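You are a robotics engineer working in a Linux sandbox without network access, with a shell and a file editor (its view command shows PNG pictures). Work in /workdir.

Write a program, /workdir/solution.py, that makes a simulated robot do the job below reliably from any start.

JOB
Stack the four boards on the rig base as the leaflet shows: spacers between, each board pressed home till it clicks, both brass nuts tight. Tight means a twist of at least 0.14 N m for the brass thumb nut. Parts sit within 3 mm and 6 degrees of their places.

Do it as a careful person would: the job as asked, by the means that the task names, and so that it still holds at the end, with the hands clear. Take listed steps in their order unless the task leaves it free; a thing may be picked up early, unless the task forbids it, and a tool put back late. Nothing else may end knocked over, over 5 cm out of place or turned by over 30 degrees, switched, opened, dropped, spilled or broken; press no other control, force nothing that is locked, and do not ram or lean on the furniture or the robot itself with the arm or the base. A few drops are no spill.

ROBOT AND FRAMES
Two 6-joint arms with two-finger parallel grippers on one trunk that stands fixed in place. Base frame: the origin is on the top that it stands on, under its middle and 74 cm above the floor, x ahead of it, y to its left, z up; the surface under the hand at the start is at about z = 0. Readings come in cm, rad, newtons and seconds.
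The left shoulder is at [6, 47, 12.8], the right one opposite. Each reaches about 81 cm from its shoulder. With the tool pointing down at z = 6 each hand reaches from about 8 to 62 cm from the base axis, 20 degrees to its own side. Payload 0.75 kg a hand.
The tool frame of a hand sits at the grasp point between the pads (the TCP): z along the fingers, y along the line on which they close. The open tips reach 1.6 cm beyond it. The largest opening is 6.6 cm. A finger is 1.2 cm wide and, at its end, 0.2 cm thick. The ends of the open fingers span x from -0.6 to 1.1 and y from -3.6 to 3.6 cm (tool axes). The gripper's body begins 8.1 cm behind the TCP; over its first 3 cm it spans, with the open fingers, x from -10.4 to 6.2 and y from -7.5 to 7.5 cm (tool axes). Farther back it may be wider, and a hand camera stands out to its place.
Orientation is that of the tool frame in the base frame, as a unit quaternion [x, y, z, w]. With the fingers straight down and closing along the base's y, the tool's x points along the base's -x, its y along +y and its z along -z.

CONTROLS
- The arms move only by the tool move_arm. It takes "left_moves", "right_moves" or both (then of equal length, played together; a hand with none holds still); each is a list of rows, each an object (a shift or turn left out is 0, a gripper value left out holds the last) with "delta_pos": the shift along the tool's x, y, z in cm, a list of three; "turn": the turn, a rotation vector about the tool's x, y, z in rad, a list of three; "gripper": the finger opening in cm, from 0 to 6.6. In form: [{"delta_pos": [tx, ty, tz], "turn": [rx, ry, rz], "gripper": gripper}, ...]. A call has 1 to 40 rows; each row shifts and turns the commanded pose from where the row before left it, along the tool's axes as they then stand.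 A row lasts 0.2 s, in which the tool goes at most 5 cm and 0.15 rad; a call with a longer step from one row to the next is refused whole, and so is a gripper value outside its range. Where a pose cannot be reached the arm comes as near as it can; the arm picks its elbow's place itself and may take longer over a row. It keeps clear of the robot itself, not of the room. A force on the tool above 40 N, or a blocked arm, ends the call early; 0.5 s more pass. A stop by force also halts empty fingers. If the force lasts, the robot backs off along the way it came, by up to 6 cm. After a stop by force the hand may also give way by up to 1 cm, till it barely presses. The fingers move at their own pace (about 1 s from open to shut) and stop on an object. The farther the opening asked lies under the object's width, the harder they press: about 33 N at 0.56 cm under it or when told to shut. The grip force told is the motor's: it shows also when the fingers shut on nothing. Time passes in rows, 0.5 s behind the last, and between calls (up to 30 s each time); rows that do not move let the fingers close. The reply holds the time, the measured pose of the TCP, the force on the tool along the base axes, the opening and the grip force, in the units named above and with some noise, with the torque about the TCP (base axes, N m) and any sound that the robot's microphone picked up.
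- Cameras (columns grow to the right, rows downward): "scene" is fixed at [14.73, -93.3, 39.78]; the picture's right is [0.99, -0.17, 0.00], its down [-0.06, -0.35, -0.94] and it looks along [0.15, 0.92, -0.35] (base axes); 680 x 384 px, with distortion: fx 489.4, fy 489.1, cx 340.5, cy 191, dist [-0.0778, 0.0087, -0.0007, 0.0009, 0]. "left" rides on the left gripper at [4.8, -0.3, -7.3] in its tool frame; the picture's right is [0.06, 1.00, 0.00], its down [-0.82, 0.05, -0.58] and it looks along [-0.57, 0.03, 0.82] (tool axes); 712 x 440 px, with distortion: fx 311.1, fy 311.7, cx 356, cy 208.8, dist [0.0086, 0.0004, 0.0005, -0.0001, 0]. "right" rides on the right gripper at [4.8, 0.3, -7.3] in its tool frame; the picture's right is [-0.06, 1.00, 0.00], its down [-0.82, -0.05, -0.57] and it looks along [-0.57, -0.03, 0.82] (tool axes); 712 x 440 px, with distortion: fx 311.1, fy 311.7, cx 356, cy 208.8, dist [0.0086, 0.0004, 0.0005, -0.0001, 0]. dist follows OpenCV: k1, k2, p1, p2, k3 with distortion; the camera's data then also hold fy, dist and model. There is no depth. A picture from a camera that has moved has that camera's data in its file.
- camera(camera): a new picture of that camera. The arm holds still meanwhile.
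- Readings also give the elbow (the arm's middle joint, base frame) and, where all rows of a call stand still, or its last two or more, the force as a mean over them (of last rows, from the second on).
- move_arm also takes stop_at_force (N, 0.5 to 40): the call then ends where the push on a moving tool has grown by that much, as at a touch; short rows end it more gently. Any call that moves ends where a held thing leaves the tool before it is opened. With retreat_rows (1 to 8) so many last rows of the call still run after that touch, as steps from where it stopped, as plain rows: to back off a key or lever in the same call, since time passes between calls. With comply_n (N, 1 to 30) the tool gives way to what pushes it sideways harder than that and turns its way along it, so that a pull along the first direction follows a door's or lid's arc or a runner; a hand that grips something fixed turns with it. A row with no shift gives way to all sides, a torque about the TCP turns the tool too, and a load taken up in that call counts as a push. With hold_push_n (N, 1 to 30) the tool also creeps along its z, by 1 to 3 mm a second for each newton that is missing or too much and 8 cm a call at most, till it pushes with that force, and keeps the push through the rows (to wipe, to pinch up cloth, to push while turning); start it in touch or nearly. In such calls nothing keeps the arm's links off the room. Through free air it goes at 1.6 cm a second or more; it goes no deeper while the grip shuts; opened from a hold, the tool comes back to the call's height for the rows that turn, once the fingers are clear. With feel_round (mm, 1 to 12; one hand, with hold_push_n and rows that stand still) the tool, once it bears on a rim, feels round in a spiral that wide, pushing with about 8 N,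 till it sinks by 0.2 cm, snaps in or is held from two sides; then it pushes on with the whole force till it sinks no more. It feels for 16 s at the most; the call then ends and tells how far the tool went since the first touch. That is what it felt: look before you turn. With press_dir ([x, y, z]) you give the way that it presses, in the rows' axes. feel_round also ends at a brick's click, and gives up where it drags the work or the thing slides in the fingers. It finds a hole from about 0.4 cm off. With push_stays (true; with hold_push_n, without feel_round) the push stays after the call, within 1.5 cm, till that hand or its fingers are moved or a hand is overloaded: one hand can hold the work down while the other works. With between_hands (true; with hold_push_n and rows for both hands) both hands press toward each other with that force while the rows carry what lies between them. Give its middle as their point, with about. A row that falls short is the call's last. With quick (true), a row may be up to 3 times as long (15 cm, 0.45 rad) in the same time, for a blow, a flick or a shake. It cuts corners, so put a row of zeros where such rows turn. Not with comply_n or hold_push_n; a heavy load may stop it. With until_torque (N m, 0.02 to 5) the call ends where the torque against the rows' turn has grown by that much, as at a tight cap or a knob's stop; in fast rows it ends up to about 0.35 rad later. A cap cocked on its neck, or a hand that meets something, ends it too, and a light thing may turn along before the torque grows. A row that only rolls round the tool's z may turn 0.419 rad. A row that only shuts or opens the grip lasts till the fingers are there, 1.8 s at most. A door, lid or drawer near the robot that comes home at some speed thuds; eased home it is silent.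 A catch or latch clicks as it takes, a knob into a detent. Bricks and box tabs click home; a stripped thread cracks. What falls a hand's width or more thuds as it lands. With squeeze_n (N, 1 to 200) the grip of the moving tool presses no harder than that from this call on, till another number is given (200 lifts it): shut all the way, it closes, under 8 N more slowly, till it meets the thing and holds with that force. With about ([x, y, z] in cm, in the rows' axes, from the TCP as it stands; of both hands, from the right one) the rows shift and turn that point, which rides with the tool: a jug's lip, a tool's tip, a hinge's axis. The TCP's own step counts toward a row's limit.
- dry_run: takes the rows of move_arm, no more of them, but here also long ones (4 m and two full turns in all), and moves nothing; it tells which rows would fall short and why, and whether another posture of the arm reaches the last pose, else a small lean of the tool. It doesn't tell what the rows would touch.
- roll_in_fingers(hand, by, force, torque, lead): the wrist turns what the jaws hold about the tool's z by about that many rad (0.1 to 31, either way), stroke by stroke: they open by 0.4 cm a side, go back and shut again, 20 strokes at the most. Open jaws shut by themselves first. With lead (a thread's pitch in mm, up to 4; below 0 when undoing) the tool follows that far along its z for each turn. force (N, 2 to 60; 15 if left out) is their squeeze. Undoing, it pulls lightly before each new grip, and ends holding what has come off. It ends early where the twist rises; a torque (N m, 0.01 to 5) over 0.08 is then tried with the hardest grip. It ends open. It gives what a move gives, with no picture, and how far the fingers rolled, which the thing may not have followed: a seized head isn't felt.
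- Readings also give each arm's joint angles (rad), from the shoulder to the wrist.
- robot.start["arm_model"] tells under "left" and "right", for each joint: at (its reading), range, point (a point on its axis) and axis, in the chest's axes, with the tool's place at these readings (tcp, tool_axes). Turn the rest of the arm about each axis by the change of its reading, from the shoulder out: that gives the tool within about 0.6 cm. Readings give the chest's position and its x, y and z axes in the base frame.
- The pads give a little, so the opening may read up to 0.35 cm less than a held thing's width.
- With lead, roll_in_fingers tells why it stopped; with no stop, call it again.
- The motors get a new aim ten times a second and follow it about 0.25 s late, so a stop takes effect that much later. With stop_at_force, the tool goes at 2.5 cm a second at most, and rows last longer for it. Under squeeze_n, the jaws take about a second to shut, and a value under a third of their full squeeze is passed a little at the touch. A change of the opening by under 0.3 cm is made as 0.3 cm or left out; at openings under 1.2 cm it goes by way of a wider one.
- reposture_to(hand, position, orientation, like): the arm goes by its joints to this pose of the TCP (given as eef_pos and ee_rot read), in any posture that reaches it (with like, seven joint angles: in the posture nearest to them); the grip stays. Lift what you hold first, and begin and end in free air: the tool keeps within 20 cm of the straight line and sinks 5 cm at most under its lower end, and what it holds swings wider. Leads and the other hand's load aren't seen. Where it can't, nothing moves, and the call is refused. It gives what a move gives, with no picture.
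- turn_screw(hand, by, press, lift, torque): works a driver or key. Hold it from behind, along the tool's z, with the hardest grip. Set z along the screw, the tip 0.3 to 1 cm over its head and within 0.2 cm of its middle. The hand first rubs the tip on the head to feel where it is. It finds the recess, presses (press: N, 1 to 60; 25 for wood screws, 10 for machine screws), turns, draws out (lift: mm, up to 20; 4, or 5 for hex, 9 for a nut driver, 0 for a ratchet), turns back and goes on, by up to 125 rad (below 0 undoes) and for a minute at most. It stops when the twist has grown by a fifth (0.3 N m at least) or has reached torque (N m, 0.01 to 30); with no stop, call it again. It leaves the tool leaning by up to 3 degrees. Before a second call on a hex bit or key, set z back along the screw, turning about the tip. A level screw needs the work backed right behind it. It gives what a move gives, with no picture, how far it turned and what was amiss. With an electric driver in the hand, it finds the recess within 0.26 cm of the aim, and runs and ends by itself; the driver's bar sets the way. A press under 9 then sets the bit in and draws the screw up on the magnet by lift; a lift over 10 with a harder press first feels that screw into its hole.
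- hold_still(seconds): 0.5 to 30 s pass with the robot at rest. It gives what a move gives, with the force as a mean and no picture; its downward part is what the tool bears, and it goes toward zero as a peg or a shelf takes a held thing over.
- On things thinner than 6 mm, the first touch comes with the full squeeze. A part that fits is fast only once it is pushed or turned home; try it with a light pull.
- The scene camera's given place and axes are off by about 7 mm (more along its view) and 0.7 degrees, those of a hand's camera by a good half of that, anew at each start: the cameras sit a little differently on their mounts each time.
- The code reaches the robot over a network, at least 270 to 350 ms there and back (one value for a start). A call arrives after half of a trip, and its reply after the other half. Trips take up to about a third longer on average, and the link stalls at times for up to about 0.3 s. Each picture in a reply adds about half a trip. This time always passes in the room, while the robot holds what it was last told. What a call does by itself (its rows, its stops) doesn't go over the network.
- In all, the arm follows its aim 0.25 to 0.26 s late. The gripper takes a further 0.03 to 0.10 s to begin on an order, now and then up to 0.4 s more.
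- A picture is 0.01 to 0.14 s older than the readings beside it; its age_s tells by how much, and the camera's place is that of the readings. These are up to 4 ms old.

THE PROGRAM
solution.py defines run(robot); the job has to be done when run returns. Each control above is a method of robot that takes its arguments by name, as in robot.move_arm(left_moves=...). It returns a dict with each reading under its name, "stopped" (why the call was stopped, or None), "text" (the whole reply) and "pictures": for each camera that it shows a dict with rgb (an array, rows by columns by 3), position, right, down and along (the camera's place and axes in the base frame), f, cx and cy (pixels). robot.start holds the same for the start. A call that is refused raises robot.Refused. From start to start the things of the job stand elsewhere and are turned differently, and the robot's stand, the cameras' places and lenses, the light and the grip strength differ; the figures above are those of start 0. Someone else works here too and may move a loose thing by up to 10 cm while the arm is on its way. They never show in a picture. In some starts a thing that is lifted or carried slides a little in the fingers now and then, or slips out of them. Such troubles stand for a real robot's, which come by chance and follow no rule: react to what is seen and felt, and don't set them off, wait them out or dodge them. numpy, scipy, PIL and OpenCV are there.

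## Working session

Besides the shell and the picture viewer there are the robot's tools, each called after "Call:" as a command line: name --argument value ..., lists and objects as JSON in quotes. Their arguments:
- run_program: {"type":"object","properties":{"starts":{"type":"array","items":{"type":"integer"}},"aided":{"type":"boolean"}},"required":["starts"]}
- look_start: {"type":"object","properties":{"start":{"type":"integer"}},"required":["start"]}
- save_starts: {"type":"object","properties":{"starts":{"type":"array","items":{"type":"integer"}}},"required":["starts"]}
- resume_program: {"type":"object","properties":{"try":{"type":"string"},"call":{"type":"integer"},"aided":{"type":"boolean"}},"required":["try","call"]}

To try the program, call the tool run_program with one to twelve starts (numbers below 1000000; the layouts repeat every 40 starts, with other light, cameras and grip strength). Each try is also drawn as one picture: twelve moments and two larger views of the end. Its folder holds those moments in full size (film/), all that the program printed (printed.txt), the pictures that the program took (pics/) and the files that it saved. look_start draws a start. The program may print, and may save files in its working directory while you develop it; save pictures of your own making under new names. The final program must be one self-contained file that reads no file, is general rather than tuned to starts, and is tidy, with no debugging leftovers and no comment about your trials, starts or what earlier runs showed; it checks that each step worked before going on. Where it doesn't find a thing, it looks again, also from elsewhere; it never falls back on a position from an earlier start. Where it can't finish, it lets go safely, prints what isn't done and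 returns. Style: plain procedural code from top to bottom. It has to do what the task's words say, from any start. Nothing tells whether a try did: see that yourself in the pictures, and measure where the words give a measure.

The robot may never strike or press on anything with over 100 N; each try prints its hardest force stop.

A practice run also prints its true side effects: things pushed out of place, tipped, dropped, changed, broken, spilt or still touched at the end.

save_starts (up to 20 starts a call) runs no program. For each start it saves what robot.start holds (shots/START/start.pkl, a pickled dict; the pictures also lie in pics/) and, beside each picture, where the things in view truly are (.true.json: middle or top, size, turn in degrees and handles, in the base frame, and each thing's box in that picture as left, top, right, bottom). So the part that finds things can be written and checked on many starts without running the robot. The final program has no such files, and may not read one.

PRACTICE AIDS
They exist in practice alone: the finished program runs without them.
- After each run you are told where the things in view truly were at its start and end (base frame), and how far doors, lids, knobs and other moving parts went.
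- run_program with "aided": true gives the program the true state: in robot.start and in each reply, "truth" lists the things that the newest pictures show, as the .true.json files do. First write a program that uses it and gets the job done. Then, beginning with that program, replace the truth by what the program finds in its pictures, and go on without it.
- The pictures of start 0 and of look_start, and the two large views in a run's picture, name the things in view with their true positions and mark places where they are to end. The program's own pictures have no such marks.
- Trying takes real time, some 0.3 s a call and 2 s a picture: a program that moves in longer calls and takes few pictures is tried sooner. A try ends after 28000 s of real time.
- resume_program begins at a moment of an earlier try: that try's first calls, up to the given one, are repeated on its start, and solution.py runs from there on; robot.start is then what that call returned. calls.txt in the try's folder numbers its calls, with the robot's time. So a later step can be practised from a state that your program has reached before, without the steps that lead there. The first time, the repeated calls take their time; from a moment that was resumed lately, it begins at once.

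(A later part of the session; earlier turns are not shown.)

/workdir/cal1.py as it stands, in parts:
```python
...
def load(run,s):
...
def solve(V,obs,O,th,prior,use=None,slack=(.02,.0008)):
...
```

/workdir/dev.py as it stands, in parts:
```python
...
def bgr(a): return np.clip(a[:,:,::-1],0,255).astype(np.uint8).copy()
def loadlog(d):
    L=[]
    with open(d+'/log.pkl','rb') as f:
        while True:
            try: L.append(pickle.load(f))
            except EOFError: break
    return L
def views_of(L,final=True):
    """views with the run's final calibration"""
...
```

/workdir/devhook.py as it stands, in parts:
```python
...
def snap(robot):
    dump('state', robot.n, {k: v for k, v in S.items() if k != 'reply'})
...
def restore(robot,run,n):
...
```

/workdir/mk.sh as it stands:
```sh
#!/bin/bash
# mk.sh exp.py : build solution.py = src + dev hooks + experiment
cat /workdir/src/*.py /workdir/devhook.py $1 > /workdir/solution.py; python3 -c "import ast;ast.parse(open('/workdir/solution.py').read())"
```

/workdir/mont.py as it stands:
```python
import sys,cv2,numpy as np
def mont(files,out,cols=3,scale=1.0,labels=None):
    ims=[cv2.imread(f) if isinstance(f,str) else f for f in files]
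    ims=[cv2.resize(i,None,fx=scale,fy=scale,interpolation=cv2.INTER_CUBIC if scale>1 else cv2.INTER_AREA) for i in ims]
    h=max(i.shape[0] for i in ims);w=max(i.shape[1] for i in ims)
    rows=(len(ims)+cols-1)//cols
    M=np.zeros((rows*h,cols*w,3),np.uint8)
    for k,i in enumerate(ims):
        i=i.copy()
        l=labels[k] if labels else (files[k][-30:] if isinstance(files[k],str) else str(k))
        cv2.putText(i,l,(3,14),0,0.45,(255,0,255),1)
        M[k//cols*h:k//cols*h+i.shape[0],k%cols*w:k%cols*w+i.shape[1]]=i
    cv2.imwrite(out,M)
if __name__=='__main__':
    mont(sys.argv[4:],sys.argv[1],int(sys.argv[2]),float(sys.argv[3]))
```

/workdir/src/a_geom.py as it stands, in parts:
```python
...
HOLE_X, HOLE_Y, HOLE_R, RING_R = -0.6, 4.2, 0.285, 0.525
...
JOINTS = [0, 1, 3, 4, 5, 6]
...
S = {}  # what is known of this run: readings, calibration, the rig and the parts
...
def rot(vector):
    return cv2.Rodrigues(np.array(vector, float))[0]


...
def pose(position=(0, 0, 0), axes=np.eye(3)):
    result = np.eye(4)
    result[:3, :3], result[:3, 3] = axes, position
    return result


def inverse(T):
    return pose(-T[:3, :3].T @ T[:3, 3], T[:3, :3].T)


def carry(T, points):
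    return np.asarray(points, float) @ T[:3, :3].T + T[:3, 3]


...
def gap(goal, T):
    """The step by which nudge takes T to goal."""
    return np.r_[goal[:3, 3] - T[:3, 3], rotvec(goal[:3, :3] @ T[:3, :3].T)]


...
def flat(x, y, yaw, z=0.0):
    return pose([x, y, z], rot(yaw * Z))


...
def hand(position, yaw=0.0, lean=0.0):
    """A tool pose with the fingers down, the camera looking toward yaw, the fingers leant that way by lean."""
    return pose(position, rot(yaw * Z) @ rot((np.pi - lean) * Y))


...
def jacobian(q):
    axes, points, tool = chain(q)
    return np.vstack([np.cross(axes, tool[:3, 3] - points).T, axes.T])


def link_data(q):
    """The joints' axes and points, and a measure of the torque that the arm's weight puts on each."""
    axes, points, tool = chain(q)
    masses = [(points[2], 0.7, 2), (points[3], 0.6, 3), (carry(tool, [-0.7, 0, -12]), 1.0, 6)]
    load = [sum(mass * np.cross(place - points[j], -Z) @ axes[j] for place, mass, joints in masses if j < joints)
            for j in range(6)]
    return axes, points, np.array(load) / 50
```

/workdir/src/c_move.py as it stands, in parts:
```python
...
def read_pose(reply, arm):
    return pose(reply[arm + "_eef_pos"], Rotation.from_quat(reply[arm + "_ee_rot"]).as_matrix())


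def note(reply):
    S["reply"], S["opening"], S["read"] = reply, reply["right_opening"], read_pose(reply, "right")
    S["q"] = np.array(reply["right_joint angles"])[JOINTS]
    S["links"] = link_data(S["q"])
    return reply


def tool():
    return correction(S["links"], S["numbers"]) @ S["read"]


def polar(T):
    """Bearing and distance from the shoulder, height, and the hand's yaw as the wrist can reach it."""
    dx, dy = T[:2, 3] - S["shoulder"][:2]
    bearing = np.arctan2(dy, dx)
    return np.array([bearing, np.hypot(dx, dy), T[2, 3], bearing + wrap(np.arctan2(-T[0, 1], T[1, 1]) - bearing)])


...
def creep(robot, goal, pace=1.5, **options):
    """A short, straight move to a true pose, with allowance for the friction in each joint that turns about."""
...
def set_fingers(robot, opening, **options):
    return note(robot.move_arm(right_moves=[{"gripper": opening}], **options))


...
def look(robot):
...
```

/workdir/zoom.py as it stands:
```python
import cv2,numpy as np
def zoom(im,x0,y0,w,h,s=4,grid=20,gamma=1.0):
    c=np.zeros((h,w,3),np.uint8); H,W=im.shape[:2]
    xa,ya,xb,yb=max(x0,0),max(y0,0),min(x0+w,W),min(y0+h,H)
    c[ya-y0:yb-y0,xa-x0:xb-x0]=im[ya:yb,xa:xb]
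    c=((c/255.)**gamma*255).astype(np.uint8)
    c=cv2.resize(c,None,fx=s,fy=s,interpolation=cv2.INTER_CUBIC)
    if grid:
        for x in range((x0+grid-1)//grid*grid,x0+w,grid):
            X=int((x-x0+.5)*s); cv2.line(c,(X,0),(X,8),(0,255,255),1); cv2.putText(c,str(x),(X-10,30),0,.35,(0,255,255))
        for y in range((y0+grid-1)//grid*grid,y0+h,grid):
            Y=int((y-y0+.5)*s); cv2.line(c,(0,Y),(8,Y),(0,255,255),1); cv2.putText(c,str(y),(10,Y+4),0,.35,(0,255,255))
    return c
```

Call:
resume_program --try "012_start0" --call 392 --aided true

```text
start 0: the program ran to its end; ended at 644 s after 16 calls; force stops 0; side effects: stack input is still touched; stack nut is still touched; picture: runs/013_start0/film.png
truly, at the start (base frame, cm): nylon spacer middle [17.9, -22.2, 0.8], turned -118.0 degrees; nylon spacer middle [25.3, -23.9, 0.8], turned -116.0 degrees; nylon spacer middle [25.8, -13.7, 0.8], turned -59.0 degrees; nylon spacer middle [16.2, -27.7, 0.8], turned -119.0 degrees; nylon spacer middle [19.0, -18.4, 0.8], turned -109.0 degrees; nylon spacer middle [28.0, -29.1, 0.8], turned -72.0 degrees; nylon spacer middle [21.8, -1.8, 0.8], turned 18.0 degrees; nylon spacer middle [18.7, -34.9, 0.8], turned 158.0 degrees; green rig board middle [42.8, -36.8, 1.1], turned -76.0 degrees; red rig board middle [33.4, -4.6, 1.1], turned -94.0 degrees; blue rig board middle [34.1, -38.7, 1.1], turned -86.0 degrees; white rig board middle [41.9, -7.4, 1.1], turned -92.0 degrees; brass thumb nut middle [27.8, -19.2, 0.9], turned -92.0 degrees; brass thumb nut middle [19.9, -27.4, 0.9], turned -171.0 degrees; thumb nut middle [28.0, 36.2, 11.4], turned -90.0 degrees; cage lid middle [28.0, 29.0, 11.5], turned -90.0 degrees
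truly, at the end (base frame, cm): nylon spacer middle [35.0, -26.1, 6.0], turned 178.0 degrees; nylon spacer middle [35.0, -26.2, 2.6], turned -120.0 degrees; nylon spacer middle [35.0, -26.1, 7.6], turned -161.0 degrees; nylon spacer middle [35.0, -26.2, 4.3], turned -111.0 degrees; green rig board middle [35.6, -22.0, 3.5], turned -90.0 degrees; red rig board middle [35.6, -22.0, 5.2], turned -90.0 degrees; blue rig board middle [35.6, -22.0, 6.9], turned -90.0 degrees; white rig board middle [35.6, -22.0, 8.6], turned -90.0 degrees; brass thumb nut middle [35.0, -26.2, 9.8], turned 37.0 degrees; brass thumb nut middle [19.9, -27.4, 0.9], turned -171.0 degrees; rig base middle [35.6, -22.0, 4.8], turned -90.0 degrees; thumb nut middle [28.0, 36.2, 11.4], turned -90.0 degrees; leaflet middle [59.8, -17.4, 13.3], turned -85.0 degrees; cage lid middle [28.0, 29.0, 11.5], turned -90.0 degrees; card stand middle [27.0, 44.0, 2.2], turned -90.0 degrees; card cage middle [28.0, 29.0, 5.8], turned -90.0 degrees
begin n 392 t 615.5 nutframe [-0.01  0.01 11.84] tilt [0.55 0.31] j6 0.661 open 2.34 F [4.7, 2.3, 0.9] T [-0.03, 0.15, 0.02] None None
press n 393 t 618.3 nutframe [-0.14  0.05 11.15] tilt [1.01 0.65] j6 0.661 open 2.34 F [0.8, 0.8, 12.3] T [-0.23, 0.35, 0.0] None None
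   truth [('brass', [35.0, -26.2, 9.9], 0, -121.0), ('rig b', [35.6, -22.0, 4.8], 0, -90.0)]
roll n 395 t 622.0 nutframe [-0.05  0.2  11.1 ] tilt [1.43 0.87] j6 2.691 open 2.24 F [1.1, 1.4, 7.3] T [-0.1, 0.14, 0.08] None None
   truth [('brass', [35.0, -26.2, 9.9], 0, 115.0), ('rig b', [35.6, -22.0, 4.8], 0, -90.0)]
open n 397 t 623.8 nutframe [-0.13  0.24 10.97] tilt [1.21 1.  ] j6 2.693 open 3.33 F [1.0, 1.3, 3.8] T [-0.09, 0.07, 0.04] None None
   truth [('brass', [35.0, -26.2, 9.9], 0, 115.0), ('rig b', [35.6, -22.0, 4.8], 0, -90.0)]
back n 399 t 628.0 nutframe [-0.09  0.09 10.86] tilt [1.26 0.53] j6 -2.574 open 3.33 F [-1.0, -1.0, 1.2] T [0.03, 0.05, -0.11] None None
shut n 400 t 629.2 nutframe [-0.09  0.08 10.85] tilt [1.26 0.54] j6 -2.581 open 2.39 F [-0.4, -0.3, 2.9] T [0.02, 0.05, -0.12] None None
roll n 401 t 632.8 nutframe [-0.1   0.04 10.71] tilt [1.36 0.74] j6 2.672 open 2.37 F [-1.2, -1.2, 7.4] T [-0.21, -0.16, 0.12] None None
   truth [('brass', [35.0, -26.2, 9.8], 0, 173.0), ('rig b', [35.6, -22.0, 4.8], 0, -90.0)]
open n 403 t 634.5 nutframe [ 0.01  0.14 10.5 ] tilt [1.42 0.86] j6 2.691 open 3.28 F [1.3, 0.2, 3.3] T [-0.02, 0.12, 0.11] None None
   truth [('brass', [35.0, -26.2, 9.8], 0, 172.0), ('rig b', [35.6, -22.0, 4.8], 0, -90.0)]
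back n 405 t 638.6 nutframe [ 0.14 -0.1  10.41] tilt [1.13 0.54] j6 -2.588 open 3.25 F [-0.4, -2.1, 0.7] T [-0.02, -0.05, -0.12] None None
shut n 406 t 639.8 nutframe [ 0.04  0.06 10.32] tilt [1.12 0.55] j6 -2.597 open 2.21 F [0.6, -0.8, 1.0] T [0.04, 0.09, -0.07] None None
roll n 407 t 642.8 nutframe [-0.31 -0.09 10.2 ] tilt [0.51 0.04] j6 0.037 open 2.05 F [3.3, 2.7, 3.7] T [-0.08, 0.2, -0.23] stopped in row 8 (right hand): the torque grew by the amount asked; the commanded pose is now the measured one None
   truth [('brass', [35.0, -26.2, 9.8], 0, 37.0), ('rig b', [35.6, -22.0, 4.8], 0, -90.0)]
```

```bash
cd /workdir; cat > exp/e7.py <<'E'
def P(*a): print(*a,flush=True)
def tr(robot):
    P('   truth',[(t['name'][:5],t['centre'],t['tilt'],t['yaw']) for t in robot.truth if t['name'] in('brass thumb nut','rig base') and t['centre'][2]>3])
def st(tag):
    r=S['reply']; P(tag,'n',ROBOT.n,'t',r['clock'],'nutframe',carry(inverse(S['rig']@flat(HOLE_X,-HOLE_Y,0)),tool()[:3,3]),'tilt',tool()[:2,2]*57,'j6',S['q'][5],'open',S['opening'],'F',r['right_wrist_force'],'T',r['right_ft_torque'],r['stopped'] and r['stopped'][:70],r.get('heard'))
def roll(by,step=.4):
    n=int(abs(by)/step)+1
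    return [{'turn':[0,0,by/n]}]*n
def centre(robot):
    goal=hand(carry(S['rig'],[HOLE_X,-HOLE_Y,11.05]),polar(tool())[3]); creep(robot,goal)
def run(robot):
    robot=restore(robot,'013_start0',402)
    st('begin')
    for k in range(9):
        set_fingers(robot,3.3)
        note(robot.move_arm(right_moves=roll(-2.6-S['q'][5]))); st('back')
        centre(robot); st('centred')
        set_fingers(robot,0); st('shut'); snap(robot)
        r=note(robot.move_arm(right_moves=roll(2.7-S['q'][5],.25),until_torque=.1)); st('roll'); look(robot); tr(robot); snap(robot)
        if r['stopped']: break
    for k in range(8):
        note(robot.move_arm(right_moves=roll(.05,.03)+[{}]*3)); st('more')
    look(robot); tr(robot)
E
./mk.sh exp/e7.py
```

```text
(no output)
```

Call:
resume_program --try "013_start0" --call 402 --aided true

```text
start 0: the program ran to its end; ended at 794 s after 63 calls; force stops 0; side effects: none; picture: runs/014_start0/film.png
truly, at the start (base frame, cm): nylon spacer middle [17.9, -22.2, 0.8], turned -118.0 degrees; nylon spacer middle [25.3, -23.9, 0.8], turned -116.0 degrees; nylon spacer middle [25.8, -13.7, 0.8], turned -59.0 degrees; nylon spacer middle [16.2, -27.7, 0.8], turned -119.0 degrees; nylon spacer middle [19.0, -18.4, 0.8], turned -109.0 degrees; nylon spacer middle [28.0, -29.1, 0.8], turned -72.0 degrees; nylon spacer middle [21.8, -1.8, 0.8], turned 18.0 degrees; nylon spacer middle [18.7, -34.9, 0.8], turned 158.0 degrees; green rig board middle [42.8, -36.8, 1.1], turned -76.0 degrees; red rig board middle [33.4, -4.6, 1.1], turned -94.0 degrees; blue rig board middle [34.1, -38.7, 1.1], turned -86.0 degrees; white rig board middle [41.9, -7.4, 1.1], turned -92.0 degrees; brass thumb nut middle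 [27.8, -19.2, 0.9], turned -92.0 degrees; brass thumb nut middle [19.9, -27.4, 0.9], turned -171.0 degrees; thumb nut middle [28.0, 36.2, 11.4], turned -90.0 degrees; cage lid middle [28.0, 29.0, 11.5], turned -90.0 degrees
truly, at the end (base frame, cm): nylon spacer middle [36.2, -29.5, 6.0], turned -147.0 degrees; nylon spacer middle [36.3, -29.4, 2.6], turned -90.0 degrees; nylon spacer middle [36.2, -29.5, 7.7], turned -130.0 degrees; nylon spacer middle [36.2, -29.5, 4.3], turned -85.0 degrees; green rig board middle [34.7, -25.6, 3.5], turned -60.0 degrees; red rig board middle [34.7, -25.6, 5.2], turned -60.0 degrees; blue rig board middle [34.7, -25.6, 6.9], turned -60.0 degrees; white rig board middle [34.7, -25.6, 8.6], turned -60.0 degrees; brass thumb nut middle [36.2, -29.5, 9.6], turned -41.0 degrees; brass thumb nut middle [19.9, -27.4, 0.9], turned -171.0 degrees; rig base middle [34.7, -25.6, 4.8], turned -60.0 degrees; thumb nut middle [28.0, 36.2, 11.4], turned -90.0 degrees; leaflet middle [59.8, -17.4, 13.3], turned -85.0 degrees; cage lid middle [28.0, 29.0, 11.5], turned -90.0 degrees; card stand middle [27.0, 44.0, 2.2], turned -90.0 degrees; card cage middle [28.0, 29.0, 5.8], turned -90.0 degrees
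 b', [34.7, -25.5, 4.8], 0, -69.0)]
back n 446 t 751.9 nutframe [ 0.43  0.11 10.91] tilt [0.24 0.39] j6 -2.574 open 3.28 F [-5.9, -0.4, 0.1] T [-0.01, 0.06, -0.13] None None
centred n 447 t 753.1 nutframe [ 0.16 -0.05 11.16] tilt [0.36 0.04] j6 -2.58 open 3.25 F [8.2, 7.1, -1.9] T [0.19, -0.11, 0.12] None None
shut n 448 t 754.5 nutframe [-0.04 -0.31 11.08] tilt [ 0.26 -0.42] j6 -2.574 open 0.0 F [6.3, 6.1, -0.5] T [0.08, -0.01, 0.13] None None
roll n 449 t 759.8 nutframe [-0.19 -0.41 11.05] tilt [-0.   -0.53] j6 2.69 open 0.0 F [3.7, 3.5, -1.6] T [0.04, -0.08, 0.08] None None
   truth [('brass', [36.5, -29.5, 9.6], 0, 96.0), ('rig b', [35.3, -25.4, 4.8], 0, -65.0)]
back n 452 t 765.9 nutframe [-0.52 -0.15 11.19] tilt [-0.54 -0.22] j6 -2.581 open 3.28 F [-0.3, 4.1, 0.4] T [0.0, 0.12, -0.2] None None
centred n 453 t 767.1 nutframe [ 0.45  0.06 11.01] tilt [ 0.69 -0.04] j6 -2.601 open 3.28 F [-8.4, -1.0, 1.1] T [-0.08, 0.13, -0.16] None None
shut n 454 t 768.5 nutframe [ 0.82 -0.3  10.89] tilt [ 0.58 -0.38] j6 -2.609 open 0.0 F [-3.4, -1.1, -0.3] T [-0.09, 0.08, -0.14] None None
roll n 455 t 777.8 nutframe [ 1.03 -0.28 10.89] tilt [ 0.99 -0.2 ] j6 2.693 open 0.0 F [-1.8, -1.7, 0.1] T [0.05, -0.1, 0.1] None None
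   truth [('brass', [36.2, -29.5, 9.6], 0, -41.0), ('rig b', [34.7, -25.6, 4.8], 0, -60.0)]
more n 457 t 780.1 nutframe [ 1.01 -0.26 10.89] tilt [ 0.91 -0.05] j6 2.745 open 0.0 F [0.0, 0.6, -0.3] T [-0.07, -0.05, 0.04] None None
more n 458 t 782.0 nutframe [ 0.98 -0.3  10.89] tilt [ 0.83 -0.14] j6 2.786 open 0.0 F [-3.2, -0.8, -1.3] T [0.0, -0.12, 0.09] None None
more n 459 t 783.8 nutframe [ 1.05 -0.26 10.89] tilt [1.02 0.01] j6 2.841 open 0.0 F [3.7, 1.8, 1.2] T [-0.01, 0.14, 0.1] None None
more n 460 t 785.6 nutframe [ 0.98 -0.31 10.89] tilt [ 0.84 -0.14] j6 2.892 open 0.0 F [-3.7, -2.1, -1.3] T [0.0, 0.0, 0.07] None None
more n 461 t 787.5 nutframe [ 0.99 -0.31 10.89] tilt [ 0.77 -0.23] j6 2.946 open 0.0 F [-3.2, -2.0, -0.5] T [0.11, -0.05, 0.04] None None
more n 462 t 789.3 nutframe [ 1.04 -0.24 10.9 ] tilt [1.03 0.07] j6 2.988 open 0.0 F [-1.9, -1.3, -0.5] T [-0.01, -0.14, 0.15] None None
more n 463 t 791.1 nutframe [ 1.12 -0.3  10.91] tilt [ 1.11 -0.09] j6 3.047 open 0.0 F [0.3, -0.2, 1.1] T [-0.07, 0.09, 0.13] None None
more n 464 t 793.0 nutframe [ 1.07 -0.25 10.9 ] tilt [0.88 0.19] j6 3.051 open 0.0 F [-0.1, 0.7, 0.0] T [-0.08, -0.02, 0.11] None None
   truth [('brass', [36.2, -29.5, 9.6], 0, -41.0), ('rig b', [34.7, -25.6, 4.8], 0, -60.0)]
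```

```bash
cd /workdir; head -32 runs/014_start0/printed.txt | cut -c1-230; python3 - <<'E'
from dev import *
L=loadlog('runs/014_start0')
V=views_of(L)
mont([bgr(v['rgb']) for v in V[:6]],'tmp/a.png',3,0.6,[f"{v['n']} {v['tag']}" for v in V])
E
```

```text
begin n 402 t 632.8 nutframe [-0.1   0.04 10.71] tilt [1.36 0.74] j6 2.672 open 2.37 F [-1.2, -1.2, 7.4] T [-0.21, -0.16, 0.12] None None
back n 404 t 638.3 nutframe [ 0.15 -0.1  10.34] tilt [1.23 0.67] j6 -2.599 open 3.25 F [-0.2, -1.3, 1.1] T [0.02, -0.03, -0.11] None None
centred n 405 t 639.6 nutframe [-0.02 -0.04 10.49] tilt [-0.76 -0.66] j6 -2.599 open 3.25 F [-5.9, -5.8, -1.9] T [0.0, -0.13, -0.01] None None
shut n 406 t 640.8 nutframe [-0.04  0.09 10.56] tilt [-0.88 -0.56] j6 -2.599 open 2.34 F [-5.2, -4.4, 0.5] T [0.08, -0.15, -0.1] None None
roll n 407 t 649.6 nutframe [-0.04  0.13 10.52] tilt [-1.21 -0.72] j6 2.691 open 2.21 F [-2.3, -2.9, 0.2] T [0.11, -0.06, 0.13] None None
   truth [('brass', [35.0, -26.2, 9.8], 0, -118.0), ('rig b', [35.6, -22.0, 4.8], 0, -90.0)]
back n 410 t 655.0 nutframe [ 0.31 -0.13 10.6 ] tilt [-0.76 -0.89] j6 -2.592 open 3.28 F [-0.3, -2.5, 0.6] T [0.01, -0.09, -0.13] None None
centred n 411 t 656.2 nutframe [-0.41  0.32 11.01] tilt [-0.23  0.49] j6 -2.595 open 3.3 F [6.9, 5.4, 0.0] T [-0.12, 0.04, 0.09] None None
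shut n 412 t 657.6 nutframe [-0.37  0.03 10.98] tilt [-0.22  0.14] j6 -2.595 open 2.31 F [4.9, 2.5, 0.9] T [-0.14, 0.15, -0.1] None None
roll n 413 t 666.9 nutframe [-0.58 -0.18 10.92] tilt [-0.61  0.04] j6 2.686 open 2.21 F [1.6, -1.2, 0.0] T [-0.1, 0.08, 0.12] None None
   truth [('brass', [34.6, -26.3, 9.7], 0, -70.0), ('rig b', [35.4, -22.1, 4.8], 0, -92.0)]
back n 416 t 672.7 nutframe [-0.65  0.3  10.99] tilt [-0.23  0.6 ] j6 -2.581 open 3.33 F [2.0, 1.9, -1.1] T [-0.05, 0.09, -0.09] None None
centred n 417 t 674.0 nutframe [ 0.34 -0.05 11.08] tilt [-0.22 -0.19] j6 -2.611 open 3.33 F [-6.6, -3.1, -2.0] T [0.12, -0.05, -0.14] None None
shut n 418 t 675.3 nutframe [ 0.9  -0.08 11.29] tilt [0.9  0.09] j6 -2.611 open 0.0 F [0.3, 0.1, 0.1] T [0.1, -0.1, -0.03] stopped in row 1 (right hand): the held thing left the tool; the comma None
roll n 419 t 684.6 nutframe [ 1.03 -0.19 11.3 ] tilt [0.96 0.07] j6 2.686 open 0.0 F [0.3, -0.5, -0.9] T [0.0, -0.16, 0.14] None None
   truth [('brass', [34.3, -26.4, 9.7], 0, -10.0), ('rig b', [35.3, -22.3, 4.8], 0, -95.0)]
back n 422 t 690.1 nutframe [ 1.    0.13 11.55] tilt [1.38 0.3 ] j6 -2.578 open 3.3 F [0.5, 1.5, 2.3] T [-0.09, 0.05, -0.04] None None
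centred n 423 t 691.5 nutframe [-0.3  -0.22 10.89] tilt [-0.44 -0.09] j6 -2.583 open 3.3 F [7.7, 4.2, -0.6] T [-0.01, -0.12, 0.13] None None
shut n 424 t 692.9 nutframe [-0.2  -0.39 10.87] tilt [-0.2  -0.31] j6 -2.58 open 0.0 F [7.3, 2.8, -1.1] T [-0.08, 0.05, 0.12] None None
roll n 425 t 698.2 nutframe [-0.45 -0.3  10.98] tilt [-0.33 -0.19] j6 2.697 open 0.0 F [4.9, 1.7, 0.1] T [0.05, 0.06, 0.1] None None
   truth [('brass', [32.9, -27.5, 9.7], 0, 16.0), ('rig b', [34.6, -23.6, 4.8], 0, -106.0)]
back n 428 t 703.8 nutframe [-1.    0.32 11.17] tilt [-0.68  0.46] j6 -2.581 open 3.28 F [-0.9, 2.5, 1.0] T [-0.06, -0.01, -0.09] None None
centred n 429 t 705.2 nutframe [ 0.41  0.25 10.99] tilt [0.33 0.29] j6 -2.606 open 3.25 F [-7.7, 0.6, 1.9] T [-0.04, 0.17, -0.19] None None
shut n 430 t 706.7 nutframe [ 0.89 -0.4  10.8 ] tilt [ 0.47 -0.5 ] j6 -2.608 open 0.0 F [-5.0, -2.9, 0.0] T [0.12, -0.06, -0.15] None None
roll n 431 t 715.5 nutframe [ 1.01 -0.37 10.79] tilt [ 0.65 -0.53] j6 2.691 open 0.0 F [0.4, -0.9, 1.6] T [-0.07, 0.08, 0.12] None None
   truth [('brass', [34.7, -29.3, 9.7], 0, -156.0), ('rig b', [34.8, -25.1, 4.8], 0, -83.0)]
back n 434 t 721.0 nutframe [ 0.7   0.1  10.85] tilt [0.58 0.17] j6 -2.585 open 3.25 F [-1.9, 2.5, 1.7] T [0.0, -0.1, -0.09] None None
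centred n 435 t 722.5 nutframe [ 0.   -0.12 11.15] tilt [-0.09 -0.19] j6 -2.59 open 3.25 F [8.5, 7.2, -2.4] T [0.05, -0.17, 0.11] None None
shut n 436 t 723.9 nutframe [-0.24 -0.27 11.02] tilt [-0.42 -0.55] j6 -2.588 open 0.0 F [5.8, 4.5, -0.4] T [0.04, -0.06, 0.07] None None
roll n 437 t 729.1 nutframe [-0.31 -0.54 11.01] tilt [-0.65 -0.78] j6 2.695 open 0.0 F [4.0, 2.9, -1.7] T [0.14, -0.05, 0.06] None None
   truth [('brass', [36.1, -29.6, 9.6], 0, 8.0), ('rig b', [35.7, -25.4, 4.8], 0, -75.0)]
back n 440 t 734.9 nutframe [-0.65 -0.1  11.13] tilt [-0.75 -0.57] j6 -2.581 open 3.3 F [1.2, 3.5, 0.1] T [-0.02, 0.09, -0.12] None None
```

View /workdir/tmp/a.png

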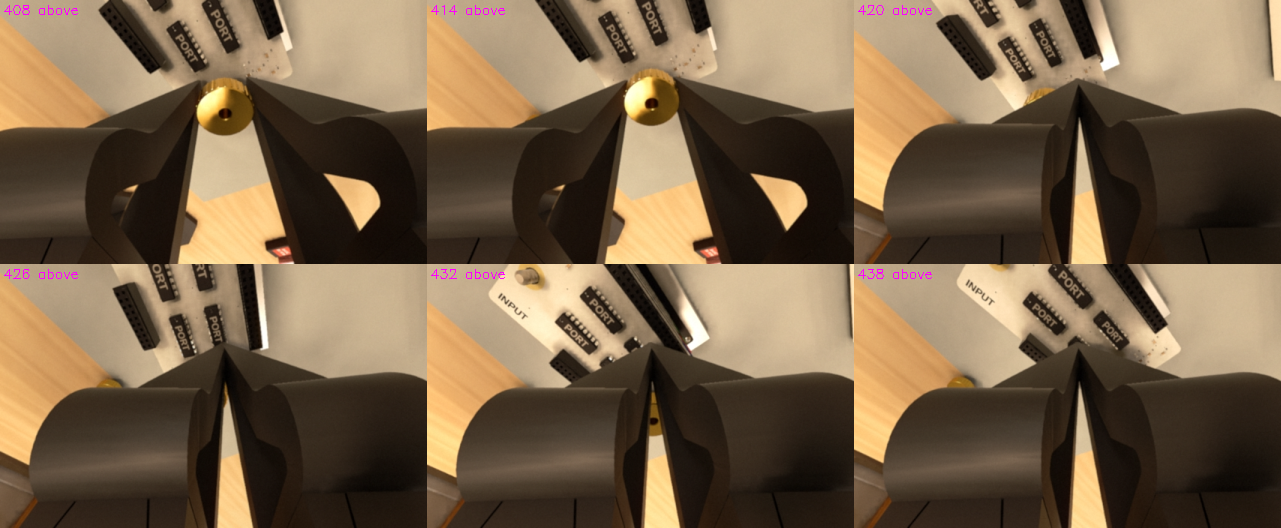

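```bash
cd /workdir; cat > tmp/t20.py <<'E'
import sys; sys.path.insert(0,'/workdir')
from dev import *
def series(d,start):
    L=loadlog(d); st=pickle.load(open(f'shots/{start}/start.pkl','rb'))
    S.update([e for e in L if e[0]=='view'][0][4])
    cmd=read_pose(st,'right'); out=[]; ok=True
    for e in L:
        if e[0]!='call' or 'right_eef_pos' not in e[4]: continue
        r=e[4]
        for row in e[3].get('right_moves',[]): cmd=cmd@pose(row.get('delta_pos',[0,0,0]),rot(row.get('turn',[0,0,0])))
        if r['stopped'] or 'hold_push_n' in e[3] or 'out of reach' in r['text']: break
        q=np.array(r['right_joint angles'])[JOINTS]; J=jacobian(q); rd=read_pose(r,'right')
        err=np.linalg.solve(J,gap(cmd,rd)); F=r.get('right_mean force',r['right_wrist_force'])
        tau=J.T@np.r_[F,np.array(r['right_ft_torque'])*100]
        out.append((e[1],e[2],err,tau/100,link_data(q)[2],q,r['clock'],'right_mean force' in r,r['right_opening']))
    return out
if __name__=='__main__':
  for d,s in [('runs/011_start0',0)]+[(f'runs/010_start{s}',s) for s in (1,3,9,38)]:
    o=series(d,s); print(d,len(o))
    E=np.array([x[2] for x in o])*1000; T=np.array([x[3] for x in o]); G=np.array([x[4] for x in o])
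    for j in range(6):
        A=np.c_[T[:,j],G[:,j],np.ones(len(o))]; c=np.linalg.lstsq(A,E[:,j],rcond=None)[0]
        print(j,'mrad/Nm,sag,c',c,'rms',E[:,j].std().round(2),'->',(E[:,j]-A@c).std().round(2),'tau range',np.percentile(T[:,j],[5,95]))
E
python3 tmp/t20.py
```

```text
runs/011_start0 74
0 mrad/Nm,sag,c [-9.18  0.    1.03] rms 4.59 -> 3.43 tau range [-0.43  0.56]
1 mrad/Nm,sag,c [-5.26 -3.71 -2.87] rms 10.06 -> 7.92 tau range [-1.53  1.8 ]
2 mrad/Nm,sag,c [-2.6  -3.62  2.68] rms 6.54 -> 4.28 tau range [-2.89  2.93]
3 mrad/Nm,sag,c [ 1.65 50.12  4.01] rms 4.49 -> 4.4 tau range [-0.24  0.32]
4 mrad/Nm,sag,c [  0.15 -31.67  -1.32] rms 3.81 -> 3.78 tau range [-1.86  1.7 ]
5 mrad/Nm,sag,c [ -47.19 -129.92   -0.84] rms 5.79 -> 4.19 tau range [-0.13  0.11]
runs/010_start1 0Traceback (most recent call last):
  File "/workdir/tmp/t20.py", line 22, in <module>
    A=np.c_[T[:,j],G[:,j],np.ones(len(o))]; c=np.linalg.lstsq(A,E[:,j],rcond=None)[0]
            ~^^^^^
IndexError: too many indices for array: array is 1-dimensional, but 2 were indexed
```

```bash
cd /workdir; cat > tmp/t21.py <<'E'
import sys; sys.path.insert(0,'/workdir')
from dev import *
L=loadlog('runs/011_start0'); st=pickle.load(open(f'shots/0/start.pkl','rb'))
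S.update([e for e in L if e[0]=='view'][0][4])
cmd=read_pose(st,'right'); t0=0
for e in L:
    if e[0]!='call' or 'right_eef_pos' not in e[4]: continue
    r=e[4]
    for row in e[3].get('right_moves',[]): cmd=cmd@pose(row.get('delta_pos',[0,0,0]),rot(row.get('turn',[0,0,0])))
    if r['stopped'] or 'hold_push_n' in e[3]: break
    q=np.array(r['right_joint angles'])[JOINTS]; J=jacobian(q); rd=read_pose(r,'right')
    g=gap(cmd,rd); err=np.linalg.solve(J,g); F=np.array(r.get('right_mean force',r['right_wrist_force']))
    R=rot(-q[0]*Z)
    if e[1]>28: print(e[1],len(e[3].get('right_moves',[])),'%.1f'%r['clock'],'r%.0f'%polar(rd)[1],'err',(err*1000).round(0),'pos',(R@g[:3]*10).round(1),'F',(R@F).round(1),'tauF',(J[:3].T@F/100)[:3],'T',R@r['right_ft_torque'])
E
python3 tmp/t21.py
```

```text
30 11 68.2 r43 err [ -2.   1. -18.   8.   6.   1.] pos [2.2 0.7 4.9] F [-10.1  -0.9  -4.3] tauF [-0.37  0.79  3.02] T [-0.06 -0.09  0.09]
32 9 72.1 r20 err [ -2. -10.   4.  11.   6.   2.] pos [-3.   1.7  0.9] F [4.9 1.9 2.9] tauF [ 0.38 -0.04 -1.74] T [-0.04 -0.05 -0.1 ]
34 14 77.1 r41 err [-2.  3. -1.  6.  0. -2.] pos [ 0.2  0.4 -0.9] F [0.8 0.1 2.6] tauF [ 0.04 -1.1  -0.97] T [-0.03  0.12 -0.06]
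36 3 79.3 r39 err [-1.  3.  1.  4. -1. -4.] pos [-0.6  0.4 -1.7] F [1.3 0.8 2.8] tauF [ 0.3  -1.22 -1.19] T [ 0.01  0.11 -0.13]
37 2 80.6 r39 err [ 1. -1.  6.  9. -5. -2.] pos [-1.  2. -1.] F [1.3 0.5 3.2] tauF [ 0.21 -1.38 -1.29] T [0.06 0.14 0.01]
38 2 81.8 r39 err [  3. -25.   7.  17.  -3.  -7.] pos [0.5 4.  8.2] F [ 7.5 -1.2 -2.8] tauF [-0.49  0.39 -2.05] T [-0.06 -0.02  0.16]
39 2 83.0 r39 err [ -3. -24.   6.  12.  -3.  -6.] pos [0.6 0.8 8. ] F [ 5.5  1.2 -3.8] tauF [ 0.44  0.98 -1.04] T [-0.05 -0.11 -0.08]
40 2 84.2 r39 err [ 8. -3. -6.  4. -9.  3.] pos [4.4 3.9 2.9] F [-7.2 -0.9  0.1] tauF [-0.33  0.63  2.62] T [0.05 0.11 0.09]
41 2 85.4 r39 err [ 7. -3.  7.  6. -3. -8.] pos [-1.8  3.6 -0.8] F [ 1.9 -0.3  3.1] tauF [-0.11 -1.4  -1.49] T [ 0.04  0.11 -0.14]
42 3 87.0 r39 err [-3.  7.  1. 10. -1. -3.] pos [-0.8  0.4 -2.8] F [0.9 1.7 3.5] tauF [ 0.65 -1.46 -1.2 ] T [-0.02  0.14 -0.08]
43 1 88.5 r39 err [-2.  2. -1.  8. -6. -2.] pos [ 1.1  0.5 -0.8] F [-2.9  0.4  3. ] tauF [ 0.17 -0.85  0.36] T [ 0.04 -0.14  0.05]
44 4 90.2 r39 err [  2. -18.  -8.   9.  -6.   2.] pos [5.6 2.2 9.1] F [-0.3  1.1 -5.3] tauF [0.43 2.1  1.48] T [-0.01 -0.12 -0.06]
45 16 94.2 r36 err [-3. -8. -1.  2.  4.  8.] pos [-0.6 -0.6  3. ] F [6.2 0.9 0.5] tauF [ 0.28 -0.15 -1.96] T [-0.    0.11  0.09]
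47 2 96.0 r36 err [ -4.   3. -12.  -0.   0.  -0.] pos [ 3.5 -1.6  2.4] F [-7.1  0.7 -2.7] tauF [0.27 0.99 2.9 ] T [ 0.05 -0.1   0.08]
48 2 97.2 r36 err [-4.  3.  7.  3. -5. -7.] pos [-1.3 -0.8 -3.1] F [1.5 1.2 3.8] tauF [ 0.42 -1.38 -1.52] T [-0.02  0.09 -0.05]
49 2 98.5 r36 err [ 5.  1.  4. -2.  2.  3.] pos [-1.6  1.7 -1.7] F [ 1.2 -0.7  2.3] tauF [-0.27 -0.83 -1.01] T [0.05 0.02 0.07]
50 2 99.7 r36 err [ -5. -18.  -7.   4.  -4.   0.] pos [ 3.  -1.1  8.4] F [ 1.   0.9 -4.4] tauF [0.31 1.57 0.93] T [-0.09  0.03  0.05]
51 2 100.9 r36 err [ -4. -16.   9.   5.  -5.  -7.] pos [-1.7 -0.6  3.1] F [7.8 2.  0.7] tauF [ 0.66 -0.32 -2.57] T [-0.02  0.13 -0.11]
52 2 102.1 r36 err [ 4. -1.  7.  3. -1. -5.] pos [-2.2  2.  -1.9] F [-0.2 -1.   2.7] tauF [-0.34 -0.96 -0.69] T [-0.05 -0.1  -0.05]
54 4 104.2 r36 err [-6.  2.  5.  6. -3.  4.] pos [-1.1 -1.1 -2.2] F [1.1 0.2 3.1] tauF [ 0.06 -1.13 -1.22] T [-0.07  0.09  0.13]
56 6 106.7 r36 err [-3. -2. 10.  3. -7. -6.] pos [-2.2 -0.8 -1.9] F [0.9 0.2 3.4] tauF [ 0.08 -1.3  -1.17] T [-0.04  0.12 -0.08]
58 1 108.4 r36 err [ -4.  -2.   7.   4.  -2. -10.] pos [-1.9 -0.9 -1. ] F [1.5 0.9 2.8] tauF [ 0.31 -1.12 -1.24] T [ 0.03  0.05 -0.08]
59 6 110.5 r36 err [  5. -21.  -8.  -2.   4.   2.] pos [1.4 1.4 9.6] F [-0.3 -0.8 -4.8] tauF [-0.28  1.73  1.46] T [ 0.05 -0.14  0.1 ]
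61 12 114.3 r31 err [ 2.  0.  8.  2. -2. -6.] pos [-2.5  0.9 -2.4] F [1.1 0.6 3.7] tauF [ 0.19 -1.21 -1.41] T [ 0.02  0.1  -0.09]
63 17 119.2 r50 err [ 3. -4.  5. 10. -2. -2.] pos [-0.7  3.5  0.6] F [0.5 0.3 2.8] tauF [ 0.14 -1.44 -0.97] T [-0.1   0.1   0.05]
65 3 121.2 r48 err [  3. -30.   6.  15.  -6.   1.] pos [ 2.3  4.2 12.7] F [11.1  0.4 -2.3] tauF [ 0.19 -0.02 -2.96] T [-0.08  0.08  0.09]
66 2 122.4 r49 err [ -4. -29.   4.   8.  -2.   4.] pos [ 2.  -0.3 13.1] F [10.   0.9 -2.7] tauF [ 0.41  0.37 -2.44] T [-0.07  0.02  0.13]
67 5 124.5 r49 err [  6.  -0.  -0.   8.   2. -11.] pos [-0.2  4.3  0.2] F [0.6 0.1 2.8] tauF [ 0.05 -1.42 -0.97] T [ 0.08  0.11 -0.13]
68 1 125.9 r49 err [  5.  -2.  -0.  10.   2. -12.] pos [-0.2  4.3  1.1] F [-0.6 -0.3  3.6] tauF [-0.13 -1.67 -0.8 ] T [ 0.02 -0.05 -0.12]
69 4 127.5 r49 err [  5. -32.  -3.   9.  -7. -11.] pos [ 4.9  4.  16.3] F [ 0.6  0.1 -6.1] tauF [0.05 2.92 1.54] T [-0.05 -0.08 -0.08]
70 18 132.0 r42 err [ -4. -21.   7.   6.  -5.   2.] pos [-1.2 -0.4  6.8] F [ 9.7 -0.2  1.1] tauF [-0.15 -0.39 -2.98] T [0.07 0.08 0.11]
72 3 134.1 r42 err [ 7. -1.  6. -1. -2.  5.] pos [-1.5  2.6 -1.5] F [-0.2 -1.1  1.9] tauF [-0.44 -0.79 -0.5 ] T [ 0.04 -0.02  0.06]
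73 2 135.3 r42 err [ 4. -2.  8.  3. -4.  2.] pos [-1.6  2.5 -1.6] F [ 0.8 -0.1  1.4] tauF [-0.06 -0.59 -0.65] T [ 0.06 -0.01  0.04]
75 5 137.6 r41 err [-8. -2.  7.  5. -7. -5.] pos [-0.8 -2.3 -1.4] F [2.3 2.  3.5] tauF [ 0.84 -1.49 -1.71] T [-0.05  0.09 -0.04]
77 6 140.2 r41 err [-7.  4.  2. -5. -5. 10.] pos [-0.1 -3.9 -2.3] F [0.7 1.8 4.7] tauF [ 0.76 -2.01 -1.49] T [-0.01  0.11  0.06]
79 1 142.0 r42 err [ 2.  3.  1. -3. -2.  9.] pos [-0.3  0.4 -1.7] F [1.  0.7 3.2] tauF [ 0.28 -1.43 -1.22] T [0.01 0.1  0.05]
80 6 144.0 r42 err [  7. -21.  -8.   3.  -4.  -1.] pos [ 2.9  3.2 11.1] F [ 0.2 -0.5 -4.7] tauF [-0.21  1.97  1.33] T [ 0.06 -0.1  -0.04]
82 22 149.8 r39 err [ -1.  -5.  15.   0. -10.  -1.] pos [-2.6 -0.2 -2.1] F [ 1.9 -0.3  2.9] tauF [-0.14 -1.2  -1.43] T [-0.05  0.09 -0.04]
84 21 155.8 r22 err [ 4. -5.  0.  3.  6.  3.] pos [-1.8  1.4  0.9] F [ 5.5 -1.8  3.2] tauF [-0.41 -0.13 -2.01] T [ 0.05 -0.1   0.11]
86 21 161.9 r38 err [ -5.   1.   4.   1.  -0. -10.] pos [-1.4 -1.5 -1.4] F [0.6 0.6 4.2] tauF [ 0.22 -1.63 -1.34] T [-0.02  0.13 -0.05]
88 3 164.5 r38 err [6. 0. 2. 0. 5. 2.] pos [-1.8  2.3 -0.7] F [ 1.2 -1.3  3.2] tauF [-0.49 -1.33 -1.26] T [0.   0.12 0.08]
89 2 165.7 r38 err [ 8. -1. -0. -3.  2.  4.] pos [-0.2  2.4  0.5] F [-3.6 -0.3  1.9] tauF [-0.11 -0.41  0.84] T [ 0.06 -0.09  0.07]
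90 3 167.2 r38 err [  4. -17. -11.   1.   0.  -1.] pos [5.5 1.8 9.5] F [ 0.5 -1.  -5.2] tauF [-0.37  1.96  1.18] T [-0.03  0.12 -0.09]
91 3 168.7 r38 err [ 2.  1.  5. -7. -1.  5.] pos [-1.7 -0.5 -1.5] F [1.  1.9 2.3] tauF [ 0.72 -0.97 -0.97] T [-0.01  0.1  -0.08]
92 2 169.9 r38 err [  5. -15.  -0.  -4.   5.   4.] pos [0.4 1.2 5.9] F [ 8.7 -1.3 -2.1] tauF [-0.5   0.05 -2.64] T [0.09 0.13 0.05]
93 2 171.2 r38 err [ -6.   2. -11.   5.   5.  -8.] pos [ 2.9 -1.7  2.1] F [-7.4  1.1  0.1] tauF [0.42 0.59 2.66] T [-0.09 -0.08 -0.06]
94 5 173.4 r38 err [-2.  1.  6.  2. -1. -0.] pos [-2.4 -0.6 -2. ] F [1.7 0.5 3.9] tauF [ 0.17 -1.68 -1.6 ] T [-0.    0.1  -0.02]
95 2 174.6 r38 err [  5. -17.   3.  -1.   1.   6.] pos [0.6 1.9 5.9] F [ 9.  -0.6 -2.7] tauF [-0.25  0.06 -2.77] T [0.01 0.09 0.03]
96 1 176.4 r38 err [  6. -16.   2.  -2.   2.   7.] pos [0.6 1.9 5.6] F [ 7.1 -0.6 -0.5] tauF [-0.24 -0.57 -2.59] T [0.06 0.03 0.08]
97 3 177.8 r38 err [  5. -24.  -4.  -4.  -5.   6.] pos [ 4.5  1.4 10.3] F [-1.  -0.  -4.7] tauF [-0.    1.88  1.58] T [-0.08 -0.12  0.  ]
98 14 181.4 r31 err [  4. -13.  -0.   3.  -0.  -0.] pos [-0.1  1.8  4. ] F [ 8.2 -1.2  0.2] tauF [-0.34  0.04 -2.46] T [0.06 0.13 0.09]
100 7 184.2 r39 err [-6.  1.  1.  7. -0. -7.] pos [-0.3 -0.9 -0.6] F [0.4 0.5 3.9] tauF [ 0.17 -1.52 -1.26] T [-0.05  0.12 -0.06]
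102 2 186.0 r39 err [-5. -2.  4.  5. -3. -7.] pos [-0.7 -1.  -0.6] F [1.1 0.9 3. ] tauF [ 0.34 -1.18 -1.21] T [ 0.04  0.12 -0.07]
103 2 187.3 r39 err [ 4.  1. -5.  5.  7. -6.] pos [0.1 2.6 0.7] F [ 2.8 -1.   2.6] tauF [-0.39 -1.07 -1.62] T [-0.09  0.14 -0.03]
104 2 188.5 r39 err [ -4.   0. -11.   1.  -2.   5.] pos [ 3.8 -1.5  3.1] F [-5.1  1.4 -1.6] tauF [0.55 0.71 2.03] T [ 0.07  0.06 -0.01]
105 2 189.7 r39 err [  6. -21.   5.   4.  -7.   3.] pos [0.1 3.2 6.9] F [10.4 -0.8 -0.2] tauF [-0.31 -0.13 -3.15] T [0.05 0.1  0.09]
106 2 190.9 r39 err [  5. -16.   0.   9.   1.  -9.] pos [0.  3.7 6.2] F [ 9.7  0.6 -0.6] tauF [ 0.23  0.05 -2.8 ] T [-0.03  0.07 -0.03]
107 2 192.2 r39 err [ -3.   4. -17.   4.   4.  -5.] pos [ 4.4 -0.5  3.2] F [-8.2  0.7 -1.3] tauF [0.3  0.67 2.9 ] T [-0.06 -0.03 -0.07]
109 6 194.7 r39 err [ 8. 12.  9.  4. -6.  4.] pos [-2.   4.  -7.3] F [-1.1 -1.1 13. ] tauF [-0.42 -5.07 -3.42] T [0.15 0.27 0.18]
```

```bash
cd /workdir; cat > tmp/t22.py <<'E'
import sys; sys.path.insert(0,'/workdir')
from dev import *
ims=[];lab=[]
for d,ns in (('012',(375,386,390,394,396,398)),('013',(394,396,398,402))):
    L=loadlog(f'runs/{d}_start0'); V=views_of(L,False)
    for v in V:
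        if v['n'] in ns:
            ims.append(zoom(bgr(v['rgb']),290,100,160,160 if v['n']!=375 else 180,2,0,.7)); lab.append(f"{d} {v['n']}")
L=loadlog('runs/011_start0'); V=views_of(L,False)
k=0
for v in V:
    if v['tag']=='above' and 0.9<v['opening']<1.2:
        k+=1
        if k%2: ims.append(zoom(bgr(v['rgb']),330,120,80,80,4,0,.7)); lab.append(f"011 {v['n']}")
mont(ims,'tmp/a.png',5,1,lab)
E
python3 tmp/t22.py
```

```text
(no output)
```

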